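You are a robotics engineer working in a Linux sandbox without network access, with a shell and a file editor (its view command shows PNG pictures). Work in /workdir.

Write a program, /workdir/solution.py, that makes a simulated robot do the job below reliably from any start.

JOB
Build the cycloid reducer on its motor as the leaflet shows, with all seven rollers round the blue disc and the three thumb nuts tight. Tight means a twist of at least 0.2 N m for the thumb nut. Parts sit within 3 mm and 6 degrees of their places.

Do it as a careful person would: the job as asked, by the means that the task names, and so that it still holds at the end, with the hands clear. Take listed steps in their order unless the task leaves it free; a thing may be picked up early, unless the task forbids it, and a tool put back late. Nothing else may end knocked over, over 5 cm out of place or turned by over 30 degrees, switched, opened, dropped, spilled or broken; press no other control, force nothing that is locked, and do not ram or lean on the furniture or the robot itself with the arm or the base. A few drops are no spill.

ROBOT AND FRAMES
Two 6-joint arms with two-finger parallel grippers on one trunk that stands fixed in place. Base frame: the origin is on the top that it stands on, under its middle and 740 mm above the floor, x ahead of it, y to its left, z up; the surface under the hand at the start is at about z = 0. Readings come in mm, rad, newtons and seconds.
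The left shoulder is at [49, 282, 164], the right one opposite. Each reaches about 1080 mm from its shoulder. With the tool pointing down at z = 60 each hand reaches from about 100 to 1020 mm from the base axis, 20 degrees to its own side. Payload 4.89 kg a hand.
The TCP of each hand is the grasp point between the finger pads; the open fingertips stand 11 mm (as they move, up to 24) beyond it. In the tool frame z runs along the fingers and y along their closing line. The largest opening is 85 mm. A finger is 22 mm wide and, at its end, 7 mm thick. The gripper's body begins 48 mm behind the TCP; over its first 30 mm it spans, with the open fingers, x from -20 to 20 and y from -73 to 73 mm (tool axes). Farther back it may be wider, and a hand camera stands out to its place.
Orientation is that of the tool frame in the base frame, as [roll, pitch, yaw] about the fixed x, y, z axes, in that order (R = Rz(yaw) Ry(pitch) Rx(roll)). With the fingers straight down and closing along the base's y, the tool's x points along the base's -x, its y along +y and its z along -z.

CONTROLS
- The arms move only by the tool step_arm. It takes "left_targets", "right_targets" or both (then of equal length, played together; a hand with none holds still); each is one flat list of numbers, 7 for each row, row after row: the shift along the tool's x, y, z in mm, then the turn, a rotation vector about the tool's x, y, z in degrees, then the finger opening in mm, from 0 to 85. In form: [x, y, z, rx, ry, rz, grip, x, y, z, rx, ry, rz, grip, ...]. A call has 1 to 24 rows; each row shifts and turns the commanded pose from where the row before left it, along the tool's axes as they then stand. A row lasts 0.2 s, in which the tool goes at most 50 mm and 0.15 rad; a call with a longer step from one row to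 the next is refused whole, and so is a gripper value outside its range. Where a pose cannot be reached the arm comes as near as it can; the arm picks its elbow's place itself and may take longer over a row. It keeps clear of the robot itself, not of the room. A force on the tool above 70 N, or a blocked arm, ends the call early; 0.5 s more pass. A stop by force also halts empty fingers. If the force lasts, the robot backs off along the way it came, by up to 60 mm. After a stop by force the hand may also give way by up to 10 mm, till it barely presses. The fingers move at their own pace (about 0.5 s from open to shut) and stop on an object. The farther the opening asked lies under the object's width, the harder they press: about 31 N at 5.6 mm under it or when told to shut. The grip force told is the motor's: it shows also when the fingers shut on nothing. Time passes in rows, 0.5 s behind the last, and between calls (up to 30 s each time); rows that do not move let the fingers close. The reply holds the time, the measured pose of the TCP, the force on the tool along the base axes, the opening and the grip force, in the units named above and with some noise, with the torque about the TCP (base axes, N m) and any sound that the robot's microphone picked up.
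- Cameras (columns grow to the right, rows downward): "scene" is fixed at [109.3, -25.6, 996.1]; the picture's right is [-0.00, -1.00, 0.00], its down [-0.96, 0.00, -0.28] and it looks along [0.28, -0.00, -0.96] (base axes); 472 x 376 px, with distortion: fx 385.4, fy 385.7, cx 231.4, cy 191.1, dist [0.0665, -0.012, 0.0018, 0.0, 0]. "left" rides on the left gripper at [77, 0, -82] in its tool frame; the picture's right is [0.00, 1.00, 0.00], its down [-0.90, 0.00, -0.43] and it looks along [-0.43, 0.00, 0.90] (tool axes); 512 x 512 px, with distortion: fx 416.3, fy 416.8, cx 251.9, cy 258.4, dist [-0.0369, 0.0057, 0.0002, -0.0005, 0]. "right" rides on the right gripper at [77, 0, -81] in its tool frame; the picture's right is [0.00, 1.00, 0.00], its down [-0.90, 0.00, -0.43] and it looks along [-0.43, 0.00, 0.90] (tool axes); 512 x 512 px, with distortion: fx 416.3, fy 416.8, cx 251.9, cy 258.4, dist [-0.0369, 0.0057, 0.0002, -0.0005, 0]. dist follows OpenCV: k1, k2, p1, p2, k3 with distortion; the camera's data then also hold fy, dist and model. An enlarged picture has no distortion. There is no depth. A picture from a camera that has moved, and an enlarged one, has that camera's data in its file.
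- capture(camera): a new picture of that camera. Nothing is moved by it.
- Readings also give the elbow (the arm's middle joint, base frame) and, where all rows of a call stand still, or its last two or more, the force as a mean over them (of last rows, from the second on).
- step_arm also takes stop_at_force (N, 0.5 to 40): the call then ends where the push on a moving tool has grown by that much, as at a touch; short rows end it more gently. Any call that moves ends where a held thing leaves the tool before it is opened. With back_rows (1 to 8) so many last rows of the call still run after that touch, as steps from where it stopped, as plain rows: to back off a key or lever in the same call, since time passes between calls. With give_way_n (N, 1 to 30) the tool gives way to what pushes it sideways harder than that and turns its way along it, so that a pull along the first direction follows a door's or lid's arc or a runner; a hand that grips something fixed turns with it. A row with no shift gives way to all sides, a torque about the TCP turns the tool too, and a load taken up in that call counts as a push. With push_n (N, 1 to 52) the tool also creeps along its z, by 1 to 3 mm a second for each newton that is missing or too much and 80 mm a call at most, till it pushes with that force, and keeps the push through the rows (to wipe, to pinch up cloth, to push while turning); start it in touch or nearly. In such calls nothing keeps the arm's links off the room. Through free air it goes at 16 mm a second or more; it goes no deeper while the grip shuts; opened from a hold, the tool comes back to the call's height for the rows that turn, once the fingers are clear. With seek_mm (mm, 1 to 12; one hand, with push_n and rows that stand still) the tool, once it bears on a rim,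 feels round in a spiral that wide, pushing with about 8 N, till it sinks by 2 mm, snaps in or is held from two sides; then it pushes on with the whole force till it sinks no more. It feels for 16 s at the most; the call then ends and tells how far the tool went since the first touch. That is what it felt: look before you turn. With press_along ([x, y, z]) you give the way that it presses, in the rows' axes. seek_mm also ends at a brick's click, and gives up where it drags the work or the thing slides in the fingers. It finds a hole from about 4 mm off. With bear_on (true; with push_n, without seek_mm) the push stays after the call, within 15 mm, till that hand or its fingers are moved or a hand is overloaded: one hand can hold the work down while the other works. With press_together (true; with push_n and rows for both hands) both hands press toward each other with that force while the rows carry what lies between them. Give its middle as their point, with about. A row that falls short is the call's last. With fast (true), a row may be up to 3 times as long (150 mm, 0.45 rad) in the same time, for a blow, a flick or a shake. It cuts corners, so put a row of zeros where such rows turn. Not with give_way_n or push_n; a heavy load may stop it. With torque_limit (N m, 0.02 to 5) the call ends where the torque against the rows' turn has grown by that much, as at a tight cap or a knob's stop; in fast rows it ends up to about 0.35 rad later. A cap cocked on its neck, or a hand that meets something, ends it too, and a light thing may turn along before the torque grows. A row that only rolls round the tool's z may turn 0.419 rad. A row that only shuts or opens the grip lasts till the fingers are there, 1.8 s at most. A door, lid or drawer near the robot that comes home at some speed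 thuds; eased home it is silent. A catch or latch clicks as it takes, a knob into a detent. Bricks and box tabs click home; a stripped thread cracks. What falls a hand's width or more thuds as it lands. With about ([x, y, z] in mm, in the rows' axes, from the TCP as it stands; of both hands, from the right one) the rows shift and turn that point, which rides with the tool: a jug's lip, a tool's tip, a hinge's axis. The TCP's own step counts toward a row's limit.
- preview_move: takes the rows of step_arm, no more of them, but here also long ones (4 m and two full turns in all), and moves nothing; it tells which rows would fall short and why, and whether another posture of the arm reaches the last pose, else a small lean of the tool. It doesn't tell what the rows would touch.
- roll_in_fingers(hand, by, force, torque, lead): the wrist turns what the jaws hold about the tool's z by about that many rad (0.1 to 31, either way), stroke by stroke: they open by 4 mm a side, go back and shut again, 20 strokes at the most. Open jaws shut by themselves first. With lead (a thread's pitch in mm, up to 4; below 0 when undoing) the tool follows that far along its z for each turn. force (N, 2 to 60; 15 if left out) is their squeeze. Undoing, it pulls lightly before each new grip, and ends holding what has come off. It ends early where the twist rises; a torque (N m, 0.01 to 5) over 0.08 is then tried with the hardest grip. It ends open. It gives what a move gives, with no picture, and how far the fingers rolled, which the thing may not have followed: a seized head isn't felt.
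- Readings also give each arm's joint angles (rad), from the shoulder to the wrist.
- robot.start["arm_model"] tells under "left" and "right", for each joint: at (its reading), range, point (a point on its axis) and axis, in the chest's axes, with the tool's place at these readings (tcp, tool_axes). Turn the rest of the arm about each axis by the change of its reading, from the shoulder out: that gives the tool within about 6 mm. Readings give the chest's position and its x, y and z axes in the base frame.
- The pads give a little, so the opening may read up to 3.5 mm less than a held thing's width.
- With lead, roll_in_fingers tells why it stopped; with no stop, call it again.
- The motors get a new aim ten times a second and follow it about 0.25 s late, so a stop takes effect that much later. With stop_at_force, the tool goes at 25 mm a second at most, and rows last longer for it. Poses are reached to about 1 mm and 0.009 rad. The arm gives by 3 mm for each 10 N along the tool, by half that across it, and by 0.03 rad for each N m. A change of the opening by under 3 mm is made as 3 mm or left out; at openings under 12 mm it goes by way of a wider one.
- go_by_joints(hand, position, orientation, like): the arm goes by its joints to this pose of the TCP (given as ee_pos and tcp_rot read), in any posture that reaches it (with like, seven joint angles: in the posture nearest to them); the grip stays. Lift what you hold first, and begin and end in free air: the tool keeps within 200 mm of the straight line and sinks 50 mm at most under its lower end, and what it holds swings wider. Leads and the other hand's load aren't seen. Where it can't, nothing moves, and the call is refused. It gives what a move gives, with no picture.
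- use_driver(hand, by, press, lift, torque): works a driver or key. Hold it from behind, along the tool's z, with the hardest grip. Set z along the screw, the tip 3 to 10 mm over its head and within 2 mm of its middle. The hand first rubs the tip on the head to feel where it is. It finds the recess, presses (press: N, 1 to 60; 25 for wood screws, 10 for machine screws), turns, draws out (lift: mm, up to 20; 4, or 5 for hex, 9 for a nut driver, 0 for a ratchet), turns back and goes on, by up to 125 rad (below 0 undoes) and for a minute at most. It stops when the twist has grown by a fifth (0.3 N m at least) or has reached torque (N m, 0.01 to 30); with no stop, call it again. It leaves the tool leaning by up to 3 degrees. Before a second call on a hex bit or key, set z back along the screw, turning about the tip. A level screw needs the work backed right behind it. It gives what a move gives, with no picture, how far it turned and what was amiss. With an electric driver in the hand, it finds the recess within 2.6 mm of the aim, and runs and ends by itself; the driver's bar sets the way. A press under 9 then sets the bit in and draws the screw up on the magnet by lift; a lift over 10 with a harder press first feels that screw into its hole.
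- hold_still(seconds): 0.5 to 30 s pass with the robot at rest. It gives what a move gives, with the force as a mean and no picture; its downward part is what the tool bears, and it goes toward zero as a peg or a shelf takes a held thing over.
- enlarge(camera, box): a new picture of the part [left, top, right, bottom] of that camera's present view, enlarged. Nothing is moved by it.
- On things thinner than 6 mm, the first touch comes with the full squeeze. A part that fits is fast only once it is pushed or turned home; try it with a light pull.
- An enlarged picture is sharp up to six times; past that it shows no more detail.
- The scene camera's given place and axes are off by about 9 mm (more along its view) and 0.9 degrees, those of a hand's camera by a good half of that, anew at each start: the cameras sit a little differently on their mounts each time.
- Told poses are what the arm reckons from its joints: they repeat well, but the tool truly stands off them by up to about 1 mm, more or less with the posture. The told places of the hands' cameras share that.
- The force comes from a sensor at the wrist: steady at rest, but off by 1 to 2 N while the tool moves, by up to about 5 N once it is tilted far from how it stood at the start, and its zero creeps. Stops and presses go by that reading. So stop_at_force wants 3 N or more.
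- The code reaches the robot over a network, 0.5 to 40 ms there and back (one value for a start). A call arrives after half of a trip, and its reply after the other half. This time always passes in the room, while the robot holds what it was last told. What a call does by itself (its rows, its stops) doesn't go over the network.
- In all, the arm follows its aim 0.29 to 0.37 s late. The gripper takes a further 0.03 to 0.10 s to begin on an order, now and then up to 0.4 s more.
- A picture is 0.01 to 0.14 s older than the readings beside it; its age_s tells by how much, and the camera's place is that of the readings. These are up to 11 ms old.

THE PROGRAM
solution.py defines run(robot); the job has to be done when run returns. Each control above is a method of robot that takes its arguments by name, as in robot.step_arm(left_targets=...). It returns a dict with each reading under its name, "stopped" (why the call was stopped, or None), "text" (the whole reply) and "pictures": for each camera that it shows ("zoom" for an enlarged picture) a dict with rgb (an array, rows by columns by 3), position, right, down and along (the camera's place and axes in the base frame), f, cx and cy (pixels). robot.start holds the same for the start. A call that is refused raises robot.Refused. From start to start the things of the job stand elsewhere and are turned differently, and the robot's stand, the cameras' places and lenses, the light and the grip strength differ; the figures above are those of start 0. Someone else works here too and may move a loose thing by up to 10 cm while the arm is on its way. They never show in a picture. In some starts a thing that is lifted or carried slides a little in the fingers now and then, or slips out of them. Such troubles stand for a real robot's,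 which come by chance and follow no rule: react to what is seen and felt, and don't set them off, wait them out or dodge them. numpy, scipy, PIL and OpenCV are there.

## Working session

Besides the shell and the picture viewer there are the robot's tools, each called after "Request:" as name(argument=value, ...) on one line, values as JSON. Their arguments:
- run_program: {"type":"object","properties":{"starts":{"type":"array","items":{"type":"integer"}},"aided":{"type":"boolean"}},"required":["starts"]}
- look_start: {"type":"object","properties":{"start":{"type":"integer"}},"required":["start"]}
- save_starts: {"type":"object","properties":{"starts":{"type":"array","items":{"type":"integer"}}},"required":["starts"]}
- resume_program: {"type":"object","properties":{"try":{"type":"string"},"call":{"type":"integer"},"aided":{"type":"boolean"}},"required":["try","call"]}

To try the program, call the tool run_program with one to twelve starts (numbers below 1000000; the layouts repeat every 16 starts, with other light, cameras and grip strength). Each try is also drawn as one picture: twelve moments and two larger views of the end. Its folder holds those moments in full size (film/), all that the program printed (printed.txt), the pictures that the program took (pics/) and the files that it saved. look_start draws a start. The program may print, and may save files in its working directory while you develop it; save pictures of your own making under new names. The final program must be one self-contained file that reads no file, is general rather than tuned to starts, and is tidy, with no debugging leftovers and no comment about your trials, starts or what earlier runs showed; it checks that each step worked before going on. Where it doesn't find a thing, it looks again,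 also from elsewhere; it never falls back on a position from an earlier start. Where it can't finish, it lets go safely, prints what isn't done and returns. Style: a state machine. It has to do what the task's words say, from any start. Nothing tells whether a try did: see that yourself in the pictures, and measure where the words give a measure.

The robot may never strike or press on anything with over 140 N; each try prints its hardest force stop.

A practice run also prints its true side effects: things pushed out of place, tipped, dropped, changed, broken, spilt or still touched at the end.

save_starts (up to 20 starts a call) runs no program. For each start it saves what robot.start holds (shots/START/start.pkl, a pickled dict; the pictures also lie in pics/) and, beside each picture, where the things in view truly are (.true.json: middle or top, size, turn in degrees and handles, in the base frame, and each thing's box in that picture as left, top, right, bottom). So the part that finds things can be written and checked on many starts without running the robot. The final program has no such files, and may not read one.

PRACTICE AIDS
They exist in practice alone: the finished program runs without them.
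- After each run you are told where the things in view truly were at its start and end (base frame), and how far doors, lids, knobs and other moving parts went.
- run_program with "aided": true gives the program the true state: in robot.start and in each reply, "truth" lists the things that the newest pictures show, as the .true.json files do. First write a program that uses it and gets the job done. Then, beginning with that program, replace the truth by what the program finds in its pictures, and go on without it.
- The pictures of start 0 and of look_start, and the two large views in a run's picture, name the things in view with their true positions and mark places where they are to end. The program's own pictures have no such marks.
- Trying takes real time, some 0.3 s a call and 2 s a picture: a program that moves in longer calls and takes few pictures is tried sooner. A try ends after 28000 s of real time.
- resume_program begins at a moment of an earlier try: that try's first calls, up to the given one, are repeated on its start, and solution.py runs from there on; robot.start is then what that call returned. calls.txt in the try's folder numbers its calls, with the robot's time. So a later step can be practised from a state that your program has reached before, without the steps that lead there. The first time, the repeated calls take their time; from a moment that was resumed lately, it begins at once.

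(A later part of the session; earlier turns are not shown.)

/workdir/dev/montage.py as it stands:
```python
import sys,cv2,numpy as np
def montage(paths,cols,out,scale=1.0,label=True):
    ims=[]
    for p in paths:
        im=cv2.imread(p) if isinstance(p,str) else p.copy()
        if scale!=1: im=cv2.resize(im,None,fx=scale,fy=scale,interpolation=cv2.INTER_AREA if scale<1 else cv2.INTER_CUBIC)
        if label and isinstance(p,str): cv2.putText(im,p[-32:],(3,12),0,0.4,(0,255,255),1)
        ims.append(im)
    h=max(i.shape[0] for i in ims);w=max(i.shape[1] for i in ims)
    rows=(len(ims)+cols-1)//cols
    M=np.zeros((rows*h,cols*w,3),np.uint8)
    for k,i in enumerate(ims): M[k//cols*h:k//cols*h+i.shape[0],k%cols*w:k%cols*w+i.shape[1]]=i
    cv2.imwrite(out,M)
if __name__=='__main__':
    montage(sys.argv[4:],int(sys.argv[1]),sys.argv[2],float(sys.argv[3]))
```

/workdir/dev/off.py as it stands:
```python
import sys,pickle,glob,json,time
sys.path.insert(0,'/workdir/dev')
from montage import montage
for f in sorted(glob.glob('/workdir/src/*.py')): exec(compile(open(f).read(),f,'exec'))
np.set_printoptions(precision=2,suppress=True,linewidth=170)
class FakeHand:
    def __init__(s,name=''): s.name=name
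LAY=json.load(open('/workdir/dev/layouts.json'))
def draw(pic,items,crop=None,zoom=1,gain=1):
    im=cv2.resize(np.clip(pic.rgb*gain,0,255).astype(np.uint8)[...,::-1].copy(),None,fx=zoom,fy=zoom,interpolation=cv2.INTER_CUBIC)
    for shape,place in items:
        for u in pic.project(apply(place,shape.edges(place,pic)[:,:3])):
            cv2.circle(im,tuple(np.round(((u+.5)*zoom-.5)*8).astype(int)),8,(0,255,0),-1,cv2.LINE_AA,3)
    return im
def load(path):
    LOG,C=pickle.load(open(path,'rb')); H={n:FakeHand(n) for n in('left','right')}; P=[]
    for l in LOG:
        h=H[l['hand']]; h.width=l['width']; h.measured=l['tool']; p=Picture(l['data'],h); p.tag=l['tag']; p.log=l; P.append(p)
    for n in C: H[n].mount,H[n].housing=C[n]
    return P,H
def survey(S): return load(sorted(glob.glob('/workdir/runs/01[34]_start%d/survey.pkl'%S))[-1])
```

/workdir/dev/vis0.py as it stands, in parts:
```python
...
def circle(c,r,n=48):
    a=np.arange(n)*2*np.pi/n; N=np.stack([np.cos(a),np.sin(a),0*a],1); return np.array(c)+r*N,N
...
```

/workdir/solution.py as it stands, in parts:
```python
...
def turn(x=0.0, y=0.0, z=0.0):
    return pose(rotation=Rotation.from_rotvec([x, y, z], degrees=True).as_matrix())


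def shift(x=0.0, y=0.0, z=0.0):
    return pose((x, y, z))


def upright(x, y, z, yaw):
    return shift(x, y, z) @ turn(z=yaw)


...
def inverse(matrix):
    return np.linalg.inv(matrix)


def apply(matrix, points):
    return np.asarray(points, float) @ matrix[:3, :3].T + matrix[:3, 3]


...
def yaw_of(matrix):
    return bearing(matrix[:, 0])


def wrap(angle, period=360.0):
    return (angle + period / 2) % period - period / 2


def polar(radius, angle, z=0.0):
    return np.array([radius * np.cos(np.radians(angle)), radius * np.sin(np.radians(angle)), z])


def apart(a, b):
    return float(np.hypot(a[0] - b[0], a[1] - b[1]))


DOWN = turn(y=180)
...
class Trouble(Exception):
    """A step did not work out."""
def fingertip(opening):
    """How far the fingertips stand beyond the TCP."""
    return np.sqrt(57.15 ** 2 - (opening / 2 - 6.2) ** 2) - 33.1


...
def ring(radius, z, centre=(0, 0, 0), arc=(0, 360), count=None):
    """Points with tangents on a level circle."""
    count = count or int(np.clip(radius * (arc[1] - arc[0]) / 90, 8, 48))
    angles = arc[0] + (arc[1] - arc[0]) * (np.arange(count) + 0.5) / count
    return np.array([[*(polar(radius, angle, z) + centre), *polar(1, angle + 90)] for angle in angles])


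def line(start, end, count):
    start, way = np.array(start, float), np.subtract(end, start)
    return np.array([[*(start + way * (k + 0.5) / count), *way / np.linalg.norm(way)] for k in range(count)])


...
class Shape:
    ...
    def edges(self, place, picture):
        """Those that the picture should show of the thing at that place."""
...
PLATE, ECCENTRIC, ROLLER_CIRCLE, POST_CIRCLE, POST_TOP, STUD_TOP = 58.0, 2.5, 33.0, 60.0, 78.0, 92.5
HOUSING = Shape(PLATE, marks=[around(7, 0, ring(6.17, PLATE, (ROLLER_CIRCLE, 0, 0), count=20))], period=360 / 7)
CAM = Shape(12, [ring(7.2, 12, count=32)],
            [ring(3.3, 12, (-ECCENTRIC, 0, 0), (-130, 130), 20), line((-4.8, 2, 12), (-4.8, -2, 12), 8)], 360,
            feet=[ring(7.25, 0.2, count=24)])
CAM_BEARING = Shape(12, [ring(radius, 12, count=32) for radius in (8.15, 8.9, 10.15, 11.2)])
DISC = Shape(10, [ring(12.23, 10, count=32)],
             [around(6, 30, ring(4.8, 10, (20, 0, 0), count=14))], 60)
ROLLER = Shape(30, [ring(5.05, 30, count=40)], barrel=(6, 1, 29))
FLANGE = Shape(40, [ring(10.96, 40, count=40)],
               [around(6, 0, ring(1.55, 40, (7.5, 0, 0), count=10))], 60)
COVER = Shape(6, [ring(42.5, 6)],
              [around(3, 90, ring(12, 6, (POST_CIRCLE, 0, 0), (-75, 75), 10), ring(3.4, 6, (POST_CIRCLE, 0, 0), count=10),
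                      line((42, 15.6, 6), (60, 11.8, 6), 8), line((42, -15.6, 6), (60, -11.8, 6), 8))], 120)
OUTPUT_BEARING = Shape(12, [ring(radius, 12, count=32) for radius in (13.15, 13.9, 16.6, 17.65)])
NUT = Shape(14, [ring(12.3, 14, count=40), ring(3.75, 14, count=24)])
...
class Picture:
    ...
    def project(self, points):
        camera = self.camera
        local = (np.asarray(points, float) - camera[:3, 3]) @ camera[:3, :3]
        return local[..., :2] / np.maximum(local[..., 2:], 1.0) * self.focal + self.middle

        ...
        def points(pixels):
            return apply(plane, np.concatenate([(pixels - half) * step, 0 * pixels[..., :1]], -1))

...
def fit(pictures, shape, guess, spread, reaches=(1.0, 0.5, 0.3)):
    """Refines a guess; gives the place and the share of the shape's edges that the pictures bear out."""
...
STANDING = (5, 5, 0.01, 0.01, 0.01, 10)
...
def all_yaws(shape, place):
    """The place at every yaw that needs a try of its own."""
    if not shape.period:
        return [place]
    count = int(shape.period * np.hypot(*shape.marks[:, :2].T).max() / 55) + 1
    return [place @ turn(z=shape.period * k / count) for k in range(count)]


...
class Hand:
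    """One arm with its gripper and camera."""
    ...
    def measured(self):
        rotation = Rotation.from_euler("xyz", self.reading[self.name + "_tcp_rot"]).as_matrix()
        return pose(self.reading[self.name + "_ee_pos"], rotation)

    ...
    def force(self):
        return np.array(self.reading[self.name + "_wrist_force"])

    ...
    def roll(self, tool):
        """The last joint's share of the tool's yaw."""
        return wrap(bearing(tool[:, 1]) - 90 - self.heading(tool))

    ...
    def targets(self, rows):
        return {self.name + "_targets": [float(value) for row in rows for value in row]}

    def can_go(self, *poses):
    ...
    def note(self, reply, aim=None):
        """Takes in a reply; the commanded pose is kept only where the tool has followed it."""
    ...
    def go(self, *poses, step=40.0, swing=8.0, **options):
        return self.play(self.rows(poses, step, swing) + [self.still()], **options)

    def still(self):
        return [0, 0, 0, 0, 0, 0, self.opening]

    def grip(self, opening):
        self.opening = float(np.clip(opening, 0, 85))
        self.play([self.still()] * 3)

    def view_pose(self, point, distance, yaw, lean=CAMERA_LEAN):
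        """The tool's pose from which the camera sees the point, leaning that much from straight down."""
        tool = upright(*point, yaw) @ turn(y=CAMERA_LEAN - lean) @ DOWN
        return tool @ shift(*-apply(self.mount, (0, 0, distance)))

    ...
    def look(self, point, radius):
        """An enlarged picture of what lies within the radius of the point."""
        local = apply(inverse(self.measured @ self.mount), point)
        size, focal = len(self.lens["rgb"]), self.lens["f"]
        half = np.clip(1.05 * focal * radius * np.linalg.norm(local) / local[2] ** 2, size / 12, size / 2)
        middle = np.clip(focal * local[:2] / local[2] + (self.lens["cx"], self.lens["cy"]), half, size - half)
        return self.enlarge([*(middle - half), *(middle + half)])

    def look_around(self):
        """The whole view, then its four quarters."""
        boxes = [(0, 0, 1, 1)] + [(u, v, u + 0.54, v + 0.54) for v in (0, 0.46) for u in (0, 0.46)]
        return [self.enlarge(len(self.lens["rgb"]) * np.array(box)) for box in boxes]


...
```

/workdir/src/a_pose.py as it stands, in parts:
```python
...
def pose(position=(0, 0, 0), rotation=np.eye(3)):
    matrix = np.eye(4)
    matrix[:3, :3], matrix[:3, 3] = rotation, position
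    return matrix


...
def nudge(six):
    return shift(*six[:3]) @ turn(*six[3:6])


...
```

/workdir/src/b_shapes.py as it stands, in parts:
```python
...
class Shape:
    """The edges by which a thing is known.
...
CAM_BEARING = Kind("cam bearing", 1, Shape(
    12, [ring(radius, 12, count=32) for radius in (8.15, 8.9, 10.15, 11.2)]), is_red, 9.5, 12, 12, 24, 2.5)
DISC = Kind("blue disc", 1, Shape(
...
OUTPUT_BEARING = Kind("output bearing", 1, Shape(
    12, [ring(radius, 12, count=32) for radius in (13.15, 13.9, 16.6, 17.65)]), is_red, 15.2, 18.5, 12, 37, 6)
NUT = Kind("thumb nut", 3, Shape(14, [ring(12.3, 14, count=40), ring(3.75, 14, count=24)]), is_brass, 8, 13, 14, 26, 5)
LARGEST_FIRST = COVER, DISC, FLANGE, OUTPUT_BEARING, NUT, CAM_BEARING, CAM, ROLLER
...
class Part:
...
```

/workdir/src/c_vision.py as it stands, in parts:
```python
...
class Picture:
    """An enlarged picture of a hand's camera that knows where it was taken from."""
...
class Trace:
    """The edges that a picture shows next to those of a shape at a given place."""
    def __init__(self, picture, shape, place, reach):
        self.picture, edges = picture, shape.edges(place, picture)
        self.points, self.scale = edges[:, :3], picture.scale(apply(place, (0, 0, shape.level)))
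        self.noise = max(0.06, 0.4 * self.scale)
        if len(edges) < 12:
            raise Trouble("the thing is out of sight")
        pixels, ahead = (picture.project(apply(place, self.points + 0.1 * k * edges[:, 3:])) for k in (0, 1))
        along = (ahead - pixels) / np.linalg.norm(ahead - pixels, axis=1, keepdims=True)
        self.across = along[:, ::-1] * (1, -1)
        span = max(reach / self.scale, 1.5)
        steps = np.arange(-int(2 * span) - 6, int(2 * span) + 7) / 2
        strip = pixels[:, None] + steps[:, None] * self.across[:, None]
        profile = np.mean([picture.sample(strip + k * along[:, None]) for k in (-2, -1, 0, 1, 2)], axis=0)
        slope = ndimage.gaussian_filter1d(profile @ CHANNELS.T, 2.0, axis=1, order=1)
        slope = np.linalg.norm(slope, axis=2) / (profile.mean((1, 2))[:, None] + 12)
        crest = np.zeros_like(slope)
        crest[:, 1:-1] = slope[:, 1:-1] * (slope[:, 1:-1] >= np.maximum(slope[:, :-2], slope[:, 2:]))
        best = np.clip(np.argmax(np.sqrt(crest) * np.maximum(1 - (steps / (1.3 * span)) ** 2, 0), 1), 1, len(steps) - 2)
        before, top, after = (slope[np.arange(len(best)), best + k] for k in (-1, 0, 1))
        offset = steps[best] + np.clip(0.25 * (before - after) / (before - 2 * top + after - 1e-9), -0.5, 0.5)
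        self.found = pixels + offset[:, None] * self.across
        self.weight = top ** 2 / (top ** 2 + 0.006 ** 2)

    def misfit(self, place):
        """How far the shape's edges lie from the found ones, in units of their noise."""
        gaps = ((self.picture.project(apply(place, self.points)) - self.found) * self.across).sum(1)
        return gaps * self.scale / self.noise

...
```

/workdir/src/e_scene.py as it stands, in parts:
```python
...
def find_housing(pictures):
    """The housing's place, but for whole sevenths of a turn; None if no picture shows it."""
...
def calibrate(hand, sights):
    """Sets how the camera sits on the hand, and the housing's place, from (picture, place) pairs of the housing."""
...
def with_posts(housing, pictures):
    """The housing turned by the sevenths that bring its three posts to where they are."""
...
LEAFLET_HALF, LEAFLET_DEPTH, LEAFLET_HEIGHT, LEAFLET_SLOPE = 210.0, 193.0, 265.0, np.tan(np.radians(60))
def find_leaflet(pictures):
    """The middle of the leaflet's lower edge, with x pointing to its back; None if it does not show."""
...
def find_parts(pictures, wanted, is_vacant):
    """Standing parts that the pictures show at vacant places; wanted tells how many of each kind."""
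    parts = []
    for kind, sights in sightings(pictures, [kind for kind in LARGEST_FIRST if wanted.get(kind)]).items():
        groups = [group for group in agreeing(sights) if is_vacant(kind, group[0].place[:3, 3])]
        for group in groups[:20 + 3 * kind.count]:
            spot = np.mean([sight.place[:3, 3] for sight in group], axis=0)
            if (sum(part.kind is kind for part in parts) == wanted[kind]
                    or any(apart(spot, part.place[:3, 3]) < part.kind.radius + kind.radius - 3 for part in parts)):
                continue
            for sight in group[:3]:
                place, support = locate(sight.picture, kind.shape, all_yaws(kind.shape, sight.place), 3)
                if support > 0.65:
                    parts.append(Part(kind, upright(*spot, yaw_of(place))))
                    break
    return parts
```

```bash
cd /workdir && sed -i 's/if support > 0.65:/if support > 0.58:/' src/e_scene.py && cat > src/f_room.py <<'EOF'


# ---------------------------------------------------------------- room for the gripper

def block(x, y, z, spacing):
    """Points through a box, given by its spans."""
    axes = [np.linspace(low, high, int((high - low) / spacing) + 2) for low, high in (x, y, z)]
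    return np.stack(np.meshgrid(*axes), -1).reshape(-1, 3)


def gripper(opening):
    """Points that fill the fingers, the body, the camera and the wrist, in the tool's frame."""
    tip, half = fingertip(opening), opening / 2
    side = np.vstack([block((-11, 11), (half, half + 7.5), (tip - 20, tip), 4),
                      block((-11, 11), (half, half + 13), (tip - 38, tip - 20), 7),
                      block((-20, 20), (half, half + 32), (-48, tip - 38), 10),
                      block((-20, 20), (5, 73), (-100, -48), 14)])
    wrist = np.vstack([ring(radius, z, count=16)[:, :3]
                       for radius, heights in ((42, range(-190, -77, 22)), (68, range(-300, -189, 22)))
                       for z in heights])
    return np.vstack([side, side * (1, -1, 1), block((40, 105), (-28, 28), (-130, -68), 16), wrist])


def columns(part):
    """A part as upright cylinders: rows of x, y, radius and top."""
    if part.kind is COVER:
        local = [(0, 0, 43, 6), (0, 0, 23, 16)] + [(*polar(reach, angle)[:2], 14, 6)
                                                   for reach in (46, 59) for angle in (90, 210, 330)]
    elif part.kind is FLANGE:
        local = [(0, 0, 25, 15), (0, 0, 12.1, 40)]
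    else:
        local = [(0, 0, part.kind.radius, part.kind.height)]
    return placed(part.place, local)


def placed(place, local):
    return [(*apply(place, (x, y, 0))[:2], radius, place[2, 3] + top) for x, y, radius, top in local]


HOUSING_COLUMNS = ([(0, 0, 45, PLATE), (0, 0, 3, 76), (0, 0, 55, 6)]
                   + [(*polar(50, angle)[:2], 28, 6) for angle in (45, 135, 225, 315)]
                   + [(*polar(POST_CIRCLE, angle)[:2], radius, top) for angle in (90, 210, 330)
                      for radius, top in ((14, PLATE), (8, POST_TOP), (3, STUD_TOP))])


class Room:
    """What stands on the table, as far as it is known."""

    def __init__(self, housing, leaflet, parts):
        self.leaflet = leaflet
        self.columns = np.array(placed(housing, HOUSING_COLUMNS) + [row for part in parts for row in columns(part)])

    def gap(self, points, most=15.0):
        """How near the points come to anything. Counts what they lie closely above as a little farther."""
        low = points[points[:, 2] < self.columns[:, 3].max() + most]
        gaps = [most]
        if len(low):
            aside = np.linalg.norm(low[:, None, :2] - self.columns[:, :2], axis=2) - self.columns[:, 2]
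            above = low[:, 2:] - self.columns[:, 3]
            gaps.append(np.maximum(aside, np.where(above > 0.7, most, 0) + above).min())
        if self.leaflet is not None:
            x, y, z = apply(inverse(self.leaflet), points).T
            gaps.append(np.max([np.abs(y) - LEAFLET_HALF, (z / LEAFLET_SLOPE - x) * 0.87, z - LEAFLET_HEIGHT,
                                x - LEAFLET_DEPTH], axis=0).min() - 6)
        return min(gaps)

    def gap_of(self, tool, opening):
        return self.gap(apply(tool, gripper(opening)))
EOF
cat > src/g_job.py <<'EOF'


# ---------------------------------------------------------------- the leaflet's steps

@dataclass(eq=False)
class Step:
    kind: Kind
    offset: np.ndarray      # the seat in the housing's frame
    entry: float            # how far over the seat the part first meets something
    period: float           # the seat's symmetry
    part: Part = None
    tries: int = 0


def leaflet_steps():
    return ([Step(CAM, shift(ECCENTRIC, 0, PLATE), 18, 360),
             Step(CAM_BEARING, shift(ECCENTRIC, 0, PLATE), 12, 15),
             Step(DISC, shift(ECCENTRIC, 0, PLATE), 12, 60)]
            + [Step(ROLLER, shift(*polar(ROLLER_CIRCLE, 360 * k / 7, 48)), 20, 15) for k in (3, 4, 2, 5, 1, 6, 0)]
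            + [Step(FLANGE, shift(z=60), 8, 60),
               Step(COVER, shift(z=POST_TOP), 22, 120),
               Step(OUTPUT_BEARING, shift(z=82), 18, 15)]
            + [Step(NUT, shift(*polar(POST_CIRCLE, angle, 84)), 8.5, 15) for angle in (90, 210, 330)])


# ---------------------------------------------------------------- the job

PARK_HEIGHT, CARRY_HEIGHT, PLAY = 430.0, 112.0, 10.0


def raised(tool, height):
    return shift(z=height) @ tool


def grasp_pose(part, yaw, tilt):
    """The tool's pose that holds a standing part, tilted about the fingers' closing line."""
    kind, aside = part.kind, 7 * np.sign(tilt)
    height = max(kind.hold, 2 + (11 - abs(aside)) * abs(np.sin(np.radians(tilt))))
    return (part.place @ upright(0, 0, height, yaw) @ turn(y=tilt) @ shift(x=-aside)
            @ DOWN @ shift(z=-fingertip(kind.width - 2)))


class Job:
    """A state machine: each state is a method that returns the next one."""

    def __init__(self, robot):
        self.robot = robot
        self.hands = [Hand(robot, "right"), Hand(robot, "left")]
        self.hand = None
        self.leaflet = None
        self.loose, self.steps = [], leaflet_steps()
        self.part = self.held = self.grasp = self.goal = None

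    def run(self):
        state = self.survey
        while state:
            state = state()

    # ------------------------------------------------------------ helpers

    @property
    def step(self):
        return next((step for step in self.steps if not step.part), None)

    def seat(self, step):
        return self.hand.housing @ step.offset

    def room(self, without=None):
        built = [Part(step.kind, self.seat(step)) for step in self.steps if step.part]
        return Room(self.hand.housing, self.leaflet, [part for part in self.loose if part is not without] + built)

    @staticmethod
    def parking_way(hand):
        return [upright(x, hand.side * y, PARK_HEIGHT, hand.side * yaw) @ DOWN
                for x, y, yaw in ((400, 250, 0), (430, 560, 0), (280, 800, 60), (60, 820, 80))]

    def park(self, hand):
        way = self.parking_way(hand)
        hand.go(raised(hand.aim, max(0, 300 - hand.aim[2, 3])), *way)

    def use(self, hand):
        """Parks the working hand and brings this one to the table."""
        if hand is not self.hand:
            if self.hand:
                self.park(self.hand)
            self.hand = hand
            hand.go(*self.parking_way(hand)[::-1])

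    def route(self, goal, height):
        """The ways to the goal that keep the TCP at that height or more."""
        here = self.hand.aim
        up, over = (raised(tool, max(0, height - tool[2, 3])) for tool in (here, goal))
        middle = upright(330, 0, max(up[2, 3], over[2, 3]), self.hand.side * -50) @ DOWN
        return [up, over, goal], [up, middle, over, goal]

    def way_to(self, goal, height, then=()):
        return next((way for way in self.route(goal, height) if self.hand.can_go(*way, *then)), None)

    def travel(self, goal, height=150):
        way = self.way_to(goal, height)
        if not way or not self.hand.go(*way):
            raise Trouble("the arm does not get there")

    def seat_poses(self, step, held):
        """The tool's poses that put the held part on its seat, the best first."""
        hand, room, rated = self.hand, self.room(self.part), []
        for yaw in np.arange(0, 360, step.period):
            tool = self.seat(step) @ turn(z=yaw) @ inverse(held)
            gap = room.gap_of(raised(tool, 8 if step.kind is OUTPUT_BEARING else 0), step.kind.width + 6)
            if gap > 1.5 and abs(hand.roll(tool)) < hand.ROLL_RANGE - 10:
                rated.append((abs(hand.roll(tool)) / 30 - min(gap, 6), tool))
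        return [tool for _, tool in sorted(rated, key=lambda entry: entry[0])]

    def grasps(self, part, tilts):
        """The tool's poses that hold the part with room to spare, the best first."""
        hand, room, kind, rated = self.hand, self.room(part), part.kind, []
        for tilt in tilts:
            for yaw in np.arange(0, 360, max(kind.sides, 30 if tilt else 15)):
                tool = grasp_pose(part, yaw + (90 if kind is DISC else 0), tilt)
                gap = room.gap_of(tool, kind.width + PLAY)
                if gap > 2 and abs(hand.roll(tool)) < hand.ROLL_RANGE - 10:
                    rated.append((abs(hand.roll(tool)) / 30 + abs(tilt) / 3 - 0.7 * min(gap, 10), tool))
        return [tool for _, tool in sorted(rated, key=lambda entry: entry[0])]

    def hover(self, grasp, kind):
        return raised(grasp, kind.height - kind.hold + 25)

    # ------------------------------------------------------------ states

    def survey(self):
        for hand in self.hands:
            hand.go(raised(hand.aim, PARK_HEIGHT - hand.aim[2, 3]))
        self.park(self.hands[1])
        self.hand, pictures = self.hands[0], []
        for hand in self.hands:
            self.use(hand)
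            own = []
            for x, y, yaw, lean in ((400, 330, 0, 0), (130, 130, -100, 10), (400, 40, 0, 0)):
                hand.go(hand.view_pose((x, hand.side * y, 0), 480, hand.side * yaw, lean))
                own += hand.look_around()
            self.sight_housing(find_housing(own[::5]))
            pictures += own
        self.leaflet = find_leaflet(pictures[::5])
        self.loose = find_parts(pictures, {kind: kind.count for kind in LARGEST_FIRST}, self.is_vacant)
        return self.choose

    def is_vacant(self, kind, spot):
        on_leaflet = False
        if self.leaflet is not None:
            x, y, _ = apply(inverse(self.leaflet), spot)
            on_leaflet = x > -3 and abs(y) < LEAFLET_HALF + 3
        on_housing = np.abs(apply(inverse(self.hand.housing), spot)[:2]).max() < 55
        return -60 < spot[0] < 700 and abs(spot[1]) < 600 and not on_leaflet and not on_housing

    def sight_housing(self, rough):
        hand, top, sights = self.hand, np.array([*rough[:2, 3], PLATE]), []
        for yaw, distance, aside in ((0, 290, 80), (0, 290, -80), (-100, 190, 0), (0, 190, 0), (100, 190, 0)):
            hand.go(hand.view_pose(top, distance, yaw) @ shift(y=aside))
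            picture = hand.look(top, 85)
            guesses = [upright(*top[:2], z, yaw_of(rough)) for z in range(-28, 29, 4)]
            place, support = locate(picture, HOUSING, guesses, 30, (10, 10, 15, 1, 1, 3))
            if support > 0.8:
                sights.append((picture, place))
        calibrate(hand, sights)
        hand.housing = with_posts(hand.housing, [picture for picture, _ in sights])

    def choose(self):
        step = self.step
        if not step:
            return self.finish
        parts = [part for part in self.loose if part.kind is step.kind]
        if not parts:
            raise Trouble("missing")

        def awkward(hand, part):
            reach = apart(hand.base, part.place[:3, 3])
            return 10 * max(0, 260 - reach) + 2 * max(0, reach - 650) + (hand is not self.hand) * 100

        part = self.part = min(parts, key=lambda part: awkward(self.hand, part))
        for tilts in ((0,), (10, -10, 20, -20, 30, -30, 45, -45)):
            for hand in sorted(self.hands, key=lambda hand: awkward(hand, part)):
                self.use(hand)
                hand.opening = step.kind.width + PLAY
                for grasp in self.grasps(part, tilts):
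                    if self.way_to(self.hover(grasp, part.kind), 150, [grasp]) and (any(tilts) or any(
                            hand.can_go(raised(goal, 60), goal)
                            for goal in self.seat_poses(step, inverse(grasp) @ part.place)[:6])):
                        self.grasp = grasp
                        return self.approach
        raise Trouble("no grasp")

    def approach(self):
        hand, part = self.hand, self.part
        kind, shape = part.kind, part.kind.shape
        self.travel(self.hover(self.grasp, kind))
        picture = hand.look(apply(part.place, (0, 0, shape.level)), shape.extent + 12)
        place, support = locate(picture, shape, all_yaws(shape, part.place), 10)
        if support < 0.6:
            raise Trouble("not there")
        place = upright(*place[:3, 3], yaw_of(part.place) + (
            wrap(yaw_of(place) - yaw_of(part.place), shape.period) if shape.period else 0))
        self.grasp, part.place = place @ inverse(part.place) @ self.grasp, place
        return self.pick

    def pick(self):
        hand, part = self.hand, self.part
        kind, shape = part.kind, part.kind.shape
        hand.go(raised(self.grasp, kind.height - kind.hold + 6))
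        if not hand.go(self.grasp, step=5, stop_at_force=8):
            raise Trouble("blocked")
        hand.grip(kind.width - 8)
        picture = hand.look(apply(part.place, (0, 0, shape.level)), shape.extent + 5)
        place, support = locate(picture, shape, [part.place], 4, (2, 2, 0.01, 0.3, 0.3, 3))
        self.held = inverse(hand.measured) @ place
        self.loose.remove(part)
        return self.carry

    def carry(self):
        hand, step = self.hand, self.step
        shape = step.kind.shape
        height = CARRY_HEIGHT + self.held[2, 3]
        for goal in self.seat_poses(step, self.held):
            over = raised(goal, step.entry + 12)
            way = self.way_to(over, height, [goal])
            if way:
                break
        hand.go(*way)
        guess = hand.measured @ self.held
        picture = hand.look(apply(guess, (0, 0, shape.level)), shape.extent + 8)
        place, support = locate(picture, shape, [guess], 8, (2, 2, 0.1, 1, 1, 3))
        seat, self.held = goal @ self.held, inverse(hand.measured) @ place
        self.goal = seat @ inverse(self.held)
        return self.insert

    def insert(self):
        hand, step = self.hand, self.step
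        hand.go(raised(self.goal, step.entry + 2), step=10)
        hand.go(raised(self.goal, -3), step=3, stop_at_force=5)
        if hand.measured[2, 3] - self.goal[2, 3] > 1.5 and step.kind is not NUT:
            hand.note(self.robot.step_arm(**hand.targets([hand.still()] * 2), push_n=10, seek_mm=2))
        if step.kind is NUT:
            return self.tighten
        return self.release

    def tighten(self):
        hand = self.hand
        for _ in range(4):
            hand.note(self.robot.roll_in_fingers(hand=hand.name, by=31, force=15, torque=0.35, lead=1.0))
            if "twist" in hand.reading["text"]:
                break
        return self.release

    def release(self):
        hand, step = self.hand, self.step
        shape = step.kind.shape
        hand.grip(step.kind.width + 6)
        hand.go(raised(hand.aim, 35), step=10)
        picture = hand.look(apply(self.seat(step), (0, 0, shape.level)), shape.extent + 10)
        place, support = locate(picture, shape, [self.seat(step)], 8, (0.3, 0.3, 3, 2, 2, 10))
        step.part = Part(step.kind, place)
        return self.choose

    def finish(self):
        self.hand.go(raised(self.hand.aim, 200))


def run(robot):
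    Job(robot).run()
EOF
cat > dev/debug.py <<'EOF'


# ================= development only
import pickle, re, sys, time, traceback
np.set_printoptions(precision=2, suppress=True, linewidth=170)
_LOG = open('log.txt', 'w'); _PICS = []; _JOB = [None]; _N = [0]
def log(*a):
    print(*a, file=_LOG, flush=True)
def _rel(j):
    h = j.hand; s = j.step
    if not (h and s and j.held is not None and h.housing is not None): return ''
    r = inverse(j.seat(s)) @ h.measured @ j.held
    return 'rel %s tilt %s yaw %.1f' % (r[:3, 3], r[:2, 2] * 57.3, wrap(yaw_of(r), s.period)) if np.abs(r[:3, 3]).max() < 70 else 'at %s' % h.measured[:3, 3].round()
class _Robot:
    def __init__(s, r): s._r = r; s.start = r.start; s.Refused = r.Refused
    def __getattr__(s, n):
        f = getattr(s._r, n)
        def g(**k):
            _N[0] += 1
            try: rep = f(**k)
            except Exception as e: log('   #%d REFUSED %s %s' % (_N[0], n, e)); raise
            if n == 'preview_move':
                if 'fall short' in rep['text']: log('   #%d preview: %s' % (_N[0], rep['text'][:160].replace('\n', ' ')))
            elif n not in ('enlarge', 'capture'):
                s._last = (_N[0], n, {a: b for a, b in k.items() if 'targets' not in a})
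            return rep
        return g
_note = Hand.note
def _noted(self, reply, aim=None):
    ok = _note(self, reply, aim); n, name, k = self.robot._last
    extra = ' | '.join(l for l in reply['text'].split('\n') if l.strip() and not re.match(r'(time|left_|right_|chest)', l))
    log('   #%d t%.0f %s %s %s w%.1f F%s %s %s %s' % (n, reply['time'], self.name[0], name if name != 'step_arm' else '', k or '', self.width, self.force.round(1), _rel(_JOB[0]), '' if ok else 'OFF', extra[:400]))
    return ok
Hand.note = _noted
_enl = Hand.enlarge
def _enlarge(self, box):
    p = _enl(self, box); p.n = _N[0]; p.state = _JOB[0].state; p.items = []; _PICS.append(p); return p
Hand.enlarge = _enlarge
_locate = locate
def locate(picture, shape, guesses, radius, spread=STANDING):
    pl, su = _locate(picture, shape, guesses, radius, spread)
    if picture.state not in ('survey', 'search'):
        r = inverse(guesses[0]) @ pl; picture.items.append((shape, pl, su))
        try: fr = inverse(pl) @ fit([picture], shape, pl, (3, 3, 5, 3, 3, 5))[0]
        except Trouble: fr = np.eye(4)
        log('   pic %d: moved %s tilt %s yaw %.1f support %.2f | free %s %s' % (picture.n, r[:3, 3], r[:2, 2] * 57.3, yaw_of(r), su, fr[:3, 3], fr[:2, 2] * 57.3))
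    return pl, su
def _wrap(name):
    f = getattr(Job, name)
    def g(self):
        self.state = name; s = self.step
        log('%s %s' % (name.upper(), '%d %s' % (self.steps.index(s), s.kind.name) if s else ''))
        try: return f(self)
        except Trouble as t: log('  TROUBLE', t); print('#%d %s %s: %s' % (_N[0], name, s and s.kind.name, t)); raise
    g.__name__ = name; setattr(Job, name, g)
import inspect
_names = [n for n in Job.__dict__ if not n.startswith('_')]
for _n in _names[_names.index('survey'):]:
    if inspect.isfunction(Job.__dict__[_n]) and len(inspect.signature(Job.__dict__[_n]).parameters) == 1: _wrap(_n)
def _save():
    out = []
    for p in _PICS:
        out.append(dict(hand=p.hand.name, data=dict(rgb=p.rgb.astype(np.uint8), f=p.focal, cx=p.middle[0], cy=p.middle[1]), width=p.opening, tool=p.tool, tag=p.state, n=p.n, fits=[(pl, su) for _, pl, su in p.items]))
        if p.state != 'survey':
            im = np.ascontiguousarray(p.rgb.astype(np.uint8)[..., ::-1])
            for shape, pl, su in p.items[-1:]:
                for u in p.project(apply(pl, shape.edges(pl, p)[:, :3])): cv2.circle(im, tuple(np.round(u * 8).astype(int)), 8, (0, 255, 0), -1, cv2.LINE_AA, 3)
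                cv2.putText(im, '%.2f' % su, (420, 24), 0, .8, (0, 255, 255), 2)
            cv2.putText(im, '%d %s' % (p.n, p.state), (4, 24), 0, .8, (0, 255, 255), 2)
            cv2.imwrite('v%03d.jpg' % p.n, im)
    pickle.dump((out, {h.name: (h.mount, h.housing) for h in _JOB[0].hands}), open('survey.pkl', 'wb'))
def run(robot):
    _JOB[0] = j = Job(_Robot(robot)); j.state = ''
    try: j.run()
    except Exception: print(traceback.format_exc()[-600:]); log(traceback.format_exc())
    _save()
EOF
cat > build.sh <<'EOF'
#!/bin/bash
cd /workdir; if [ "$1" = final ]; then cat src/*.py > solution.py; else cat src/*.py dev/debug.py "$@" > solution.py; fi; python3 -m py_compile solution.py && rm -rf __pycache__
EOF
chmod +x build.sh; ./build.sh
```

```text
(no output)
```

Request:
run_program(starts=[13])

```text
start 13: the program ran to its end; ended at 116 s after 86 calls; force stops 0; side effects: none; picture: runs/015_start13/film.png
truly, at the start (base frame, mm): reducer housing middle [293.0, 80.0, 46.0], turned -90.0 degrees; eccentric cam middle [431.0, -95.0, 6.0], turned -166.0 degrees; cam bearing middle [465.0, 45.0, 6.0], turned -4.0 degrees; lobed disc middle [397.0, -33.0, 5.0], turned 173.0 degrees; steel roller middle [137.0, 249.0, 15.0], turned 44.0 degrees; steel roller middle [193.0, 126.0, 15.0], turned -176.0 degrees; steel roller middle [435.0, 200.0, 15.0], turned 165.0 degrees; steel roller middle [141.0, 193.0, 15.0], turned 113.0 degrees; steel roller middle [356.0, 218.0, 15.0], turned -141.0 degrees; steel roller middle [387.0, 156.0, 15.0], turned -1.0 degrees; steel roller middle [129.0, -3.0, 15.0], turned -147.0 degrees; output flange middle [129.0, -177.0, 20.0], turned 146.0 degrees; reducer cover middle [379.0, 348.0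, 8.0], turned 97.0 degrees; output bearing middle [368.0, -198.0, 6.0], turned 178.0 degrees; thumb nut middle [317.0, -166.0, 7.0], turned 73.0 degrees; thumb nut middle [277.0, -45.0, 7.0], turned 125.0 degrees
truly, at the end (base frame, mm): reducer housing middle [293.0, 80.0, 46.0], turned -90.0 degrees; eccentric cam middle [288.0, 78.0, 64.0], turned -89.0 degrees; cam bearing middle [465.0, 45.0, 6.0], turned -4.0 degrees; lobed disc middle [397.0, -33.0, 5.0], turned 173.0 degrees; steel roller middle [137.0, 249.0, 15.0], turned 44.0 degrees; steel roller middle [193.0, 126.0, 15.0], turned -176.0 degrees; steel roller middle [435.0, 200.0, 15.0], turned 165.0 degrees; steel roller middle [141.0, 193.0, 15.0], turned 113.0 degrees; steel roller middle [356.0, 218.0, 15.0], turned -141.0 degrees; steel roller middle [387.0, 156.0, 15.0], turned -1.0 degrees; steel roller middle [129.0, -3.0, 15.0], turned -147.0 degrees; output flange middle [129.0, -177.0, 20.0], turned 146.0 degrees; reducer cover middle [379.0, 348.0, 8.0], turned 97.0 degrees; output bearing middle [368.0, -198.0, 6.0], turned 178.0 degrees; thumb nut middle [317.0, -166.0, 7.0], turned 73.0 degrees; thumb nut middle [277.0, -45.0, 7.0], turned 125.0 degrees
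#86 approach cam bearing: not there
Traceback (most recent call last):
  File "solution.py", line 1077, in run
    try: j.run()
         ~~~~~^^
  File "solution.py", line 792, in run
    state = state()
  File "solution.py", line 1056, in g
    try: return f(self)
                ~^^^^^^
  File "solution.py", line 934, in approach
    raise Trouble("not there")
<run_path>.Trouble: not there
```

```bash
cd /workdir && cat > dev/lg.sh <<'EOF'
#!/bin/bash
# lg.sh RUNDIR [from-call] [to-call]
awk -v a=${2:-0} -v b=${3:-99999} '{ if (match($0,/#[0-9]+/)) n=substr($0,RSTART+1,RLENGTH-1)+0; if (n>=a && n<=b) print }' /workdir/runs/$1/log.txt | cut -c1-${W:-230}
EOF
chmod +x dev/lg.sh; dev/lg.sh 015_start13 62; python3 dev/montage.py 5 dev/m1.png 0.6 runs/015_start13/v*.jpg
```

```text
   #62 t76 l   w85.2 F[-0.5 -0.2  0.1]   left joints allow a turn about the tool's z of: [5.411, -0.524]
CHOOSE 0 eccentric cam
APPROACH 0 eccentric cam
   #67 t93 l   w24.0 F[-0.1 -0.1  0.3]   left joints allow a turn about the tool's z of: [2.793, -3.142]
   pic 68: moved [-0.11 -1.18  0.  ] tilt [-0.  0.] yaw 1.4 support 1.00 | free [ 0.29 -0.53  1.1 ] [-0.08  0.03]
PICK 0 eccentric cam
   #69 t95 l   w24.0 F[-0.3 -0.2  1. ]   left joints allow a turn about the tool's z of: [2.967, -3.142]
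   #70 t96 l  {'stop_at_force': 8} w24.0 F[-0.3  0.1  0.4]   left joints allow a turn about the tool's z of: [2.967, -3.142]
   #71 t98 l   w14.4 F[-0.1  0.2  0.6]   left joints allow a turn about the tool's z of: [2.967, -3.142]
   pic 72: moved [-0.14  0.32  0.  ] tilt [-0.05 -0.01] yaw -0.0 support 1.00 | free [ 0.38 -0.67  0.96] [-0.21  0.22]
CARRY 0 eccentric cam
   #74 t101 l   w14.4 F[-0.1  0.   0.4] rel [-0.58 -0.43 30.2 ] tilt [-0.01  0.14] yaw -0.2  left joints allow a turn about the tool's z of: [4.189, -1.745]
   pic 75: moved [ 0.04 -0.04  0.07] tilt [ 0.03 -0.15] yaw -0.3 support 1.00 | free [ 0.26 -0.5   0.74] [0.01 0.08]
INSERT 0 eccentric cam
   #76 t103 l   w14.4 F[-0.1 -0.2  0.5] rel [ 0.17  0.03 20.37] tilt [ 0.03 -0.01] yaw -0.1  left joints allow a turn about the tool's z of: [4.189, -1.745]
   #77 t104 l  {'stop_at_force': 5} w14.4 F[-0.1 -0.1 -0.2] rel [-0.03  0.23 17.17] tilt [ 0.03 -0.01] yaw -0.0 OFF left joints allow a turn about the tool's z of: [4.189, -1.745] | stopped in row 3 (left hand): the force on the t
   #78 t110 l  {'push_n': 10, 'seek_mm': 2} w14.4 F[ 0.1 -0.6  0.5] rel [-0.88  0.03 -0.43] tilt [-0.92 -0.23] yaw -0.1 OFF left joints allow a turn about the tool's z of: [4.189, -1.745] | the left tool went since the first touch
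RELEASE 0 eccentric cam
   #79 t111 l   w20.8 F[-0.3  0.   0.3] rel [-0.88  0.03 -0.53] tilt [-0.92 -0.23] yaw -0.1  left joints allow a turn about the tool's z of: [4.189, -1.745]
   #80 t112 l   w20.8 F[-0.1 -0.1 -0.5] rel [-0.89 -0.27 34.37] tilt [-0.92 -0.23] yaw -0.1  left joints allow a turn about the tool's z of: [4.189, -1.745]
   pic 81: moved [-0.35 -0.52  0.88] tilt [ 0.15 -0.41] yaw -0.9 support 0.81 | free [ 0.08 -0.17  0.38] [ 0.05 -0.07]
CHOOSE 1 cam bearing
APPROACH 1 cam bearing
   #85 t116 l   w34.0 F[-0.3  0.3  0.4] at [466.  44.  60.]  left joints allow a turn about the tool's z of: [2.967, -2.967]
   pic 86: moved [-0.31  0.82 -0.  ] tilt [ 0. -0.] yaw -2.5 support 0.58 | free [-0.24  0.14  0.37] [-0.19  0.38]
  TROUBLE not there
Traceback (most recent call last):
  File "solution.py", line 1077, in run
    try: j.run()
         ~~~~~^^
  File "solution.py", line 792, in run
    state = state()
  File "solution.py", line 1056, in g
    try: return f(self)
                ~^^^^^^
  File "solution.py", line 934, in approach
    raise Trouble("not there")
<run_path>.Trouble: not there
```

View /workdir/dev/m1.png

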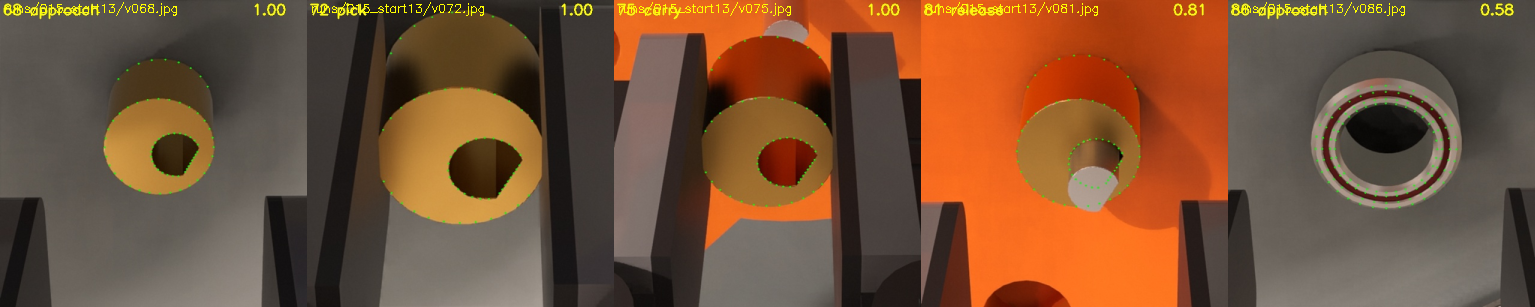

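```bash
cd /workdir && cat > dev/rings.py <<'EOF'
exec(open('dev/off.py').read())
from scipy import optimize
def old(n,corr=nudge([0.5,-1.64,-5.3,-0.06,0.15,-0.13])):
    d=pickle.load(open('runs/004_start0/%s.pkl'%n,'rb')); h=FakeHand(); h.width=400
    h.measured=pose(d['position'],Rotation.from_matrix(np.column_stack([d['right'],d['down'],d['along']])).as_matrix())@shift(z=-1000); h.mount=shift(z=1000)@corr
    h.width=85; p=Picture(d,h); p.shows=lambda P:np.ones(np.shape(P)[:-1],bool); return p
def ringfit(pics,places,r,z,reach=.3,arc=(0,360)):
    x=np.array([r,z],float)
    for it in range(3):
        sh=Shape(x[1],[ring(x[0],x[1],count=90,arc=arc)]); T=[Trace(p,sh,pl,reach) for p,pl in zip(pics,places)]
        def res(x):
            out=[]
            for t,pl in zip(T,places): t.points=ring(x[0],x[1],count=90,arc=arc)[:,:3]; out.append(t.misfit(pl)*t.weight)
            return np.concatenate(out)
        s=optimize.least_squares(res,x,loss='cauchy'); x=s.x
    return x,[round(t.support(pl),2) for t,pl in zip(T,places)]
if __name__=='__main__':
  for n,k,c,rs in (('cbear',CAM_BEARING,(555,-180),(7.45,8.15,8.9,10.15,11.2,11.95)),('obear',OUTPUT_BEARING,(297,-319),(12.35,13.15,13.9,16.6,17.65,18.35))):
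    pics=[old(n+'_top'),old(n+'_obl')]
    sh=Shape(12,[ring(r,12,count=60) for r in (rs[1],rs[4])])
    places=[fit([p],sh,locate(p,k.shape,[shift(*c,0)],5)[0],STANDING,(.3,.2,.2))[0] for p in pics]
    print([pl[:2,3] for pl in places])
    for r in rs: print(n,r,*ringfit(pics,places,r,12 if r not in (rs[0],rs[5]) else 11.3))
  P,H=load('runs/015_start13/survey.pkl'); p=P[-1]; pl=p.log['fits'][0][0]
  for r in (8.15,8.9,10.15,11.2):
    t=Trace(p,Shape(12,[ring(r,12,count=16)]),pl,.3); print(r,t.misfit(pl)*t.noise,t.weight.mean())
EOF
python3 dev/rings.py
```

```text
[array([ 555.1 , -179.91]), array([ 555.11, -180.23])]
cbear 7.45 [ 7.43 11.27] [0.8, 0.88]
cbear 8.15 [ 8.15 12.  ] [0.99, 0.92]
cbear 8.9 [ 8.91 12.  ] [0.64, 0.75]
cbear 10.15 [10.13 11.76] [1.0, 1.0]
cbear 11.2 [11.18 12.  ] [0.96, 0.83]
cbear 11.95 [12.   11.19] [0.94, 0.9]
[array([ 297.17, -319.54]), array([ 297.12, -319.18])]
obear 12.35 [12.41 11.28] [0.95, 0.94]
obear 13.15 [13.12 12.01] [0.99, 0.96]
obear 13.9 [13.94 11.9 ] [1.0, 0.8]
obear 16.6 [16.62 11.69] [0.96, 1.0]
obear 17.65 [17.64 11.99] [0.89, 0.94]
obear 18.35 [18.45 11.21] [0.93, 0.89]
8.15 [-0.01  0.01  0.13  0.1   0.11  0.13  0.11  0.09  0.05 -0.   -0.03 -0.05 -0.06 -0.05 -0.06 -0.04] 0.93634844
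8.9 [ 0.01  0.08  0.23 -0.22  0.48  0.48  0.13  0.48  0.03  0.3   0.21  0.04 -0.02  0.   -0.03 -0.  ] 0.93636894
10.15 [-0.16 -0.08 -0.03  0.12  0.29  0.24  0.24  0.25  0.22  0.08 -0.06 -0.14 -0.19 -0.2  -0.21 -0.17] 0.99850464
11.2 [-0.01  0.03  0.05  0.11  0.11  0.2   0.12  0.09  0.04  0.01 -0.05 -0.04 -0.06 -0.04 -0.04 -0.01] 0.8958365
```

```bash
cd /workdir && python3 - <<'EOF'
s=open('src/b_shapes.py').read()
s=s.replace('''    12, [ring(radius, 12, count=32) for radius in (8.15, 8.9, 10.15, 11.2)]), is_red, 9.5, 12, 12, 24, 2.5)''','''    12, [ring(radius, z, count=32) for radius, z in ((8.15, 12), (8.88, 11.85), (10.13, 11.75), (11.18, 12))]),
    is_red, 9.5, 12, 12, 24, 2.5)''')
s=s.replace('''    12, [ring(radius, 12, count=32) for radius in (13.15, 13.9, 16.6, 17.65)]), is_red, 15.2, 18.5, 12, 37, 6)''','''    12, [ring(radius, z, count=32) for radius, z in ((13.13, 12), (13.93, 11.85), (16.62, 11.7), (17.64, 12))]),
    is_red, 15.2, 18.5, 12, 37, 6)''')
open('src/b_shapes.py','w').write(s)
s=open('src/c_vision.py').read()
s=s.replace("self.noise = max(0.06, 0.4 * self.scale)","self.noise = max(0.08, 0.4 * self.scale)")
open('src/c_vision.py','w').write(s)
s=open('dev/debug.py').read()
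s=s.replace("(time|left_|right_|chest)","(time|left_|right_|chest|(left|right) joints allow)")
open('dev/debug.py','w').write(s)
s=open('src/g_job.py').read()
s=s.replace("if support < 0.6:","if support < 0.4:")
open('src/g_job.py','w').write(s)
EOF
./build.sh
```

```text
(no output)
```

Request:
run_program(starts=[13])

```text
start 13: the program ran to its end; ended at 936 s after 356 calls; force stops 0; side effects: none; picture: runs/016_start13/film.png
truly, at the start (base frame, mm): reducer housing middle [293.0, 80.0, 46.0], turned -90.0 degrees; eccentric cam middle [431.0, -95.0, 6.0], turned -166.0 degrees; cam bearing middle [465.0, 45.0, 6.0], turned -4.0 degrees; lobed disc middle [397.0, -33.0, 5.0], turned 173.0 degrees; steel roller middle [137.0, 249.0, 15.0], turned 44.0 degrees; steel roller middle [193.0, 126.0, 15.0], turned -176.0 degrees; steel roller middle [435.0, 200.0, 15.0], turned 165.0 degrees; steel roller middle [141.0, 193.0, 15.0], turned 113.0 degrees; steel roller middle [356.0, 218.0, 15.0], turned -141.0 degrees; steel roller middle [387.0, 156.0, 15.0], turned -1.0 degrees; steel roller middle [129.0, -3.0, 15.0], turned -147.0 degrees; output flange middle [129.0, -177.0, 20.0], turned 146.0 degrees; reducer cover middle [379.0, 348.0, 8.0], turned 97.0 degrees; output bearing middle [368.0, -198.0, 6.0], turned 178.0 degrees; thumb nut middle [317.0, -166.0, 7.0], turned 73.0 degrees; thumb nut middle [277.0, -45.0, 7.0], turned 125.0 degrees
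truly, at the end (base frame, mm): reducer housing middle [292.0, 81.0, 46.0], turned -90.0 degrees; reducer cover middle [280.0, 94.0, 86.0], turned 30.0 degrees; output bearing middle [287.0, 81.0, 90.0], turned -160.0 degrees; thumb nut middle [257.0, 29.0, 91.0], turned 108.0 degrees; roller holder middle [233.0, 250.0, 7.0], turned -90.0 degrees; reducer leaflet middle [603.0, 63.0, 133.0], turned -88.0 degrees
```

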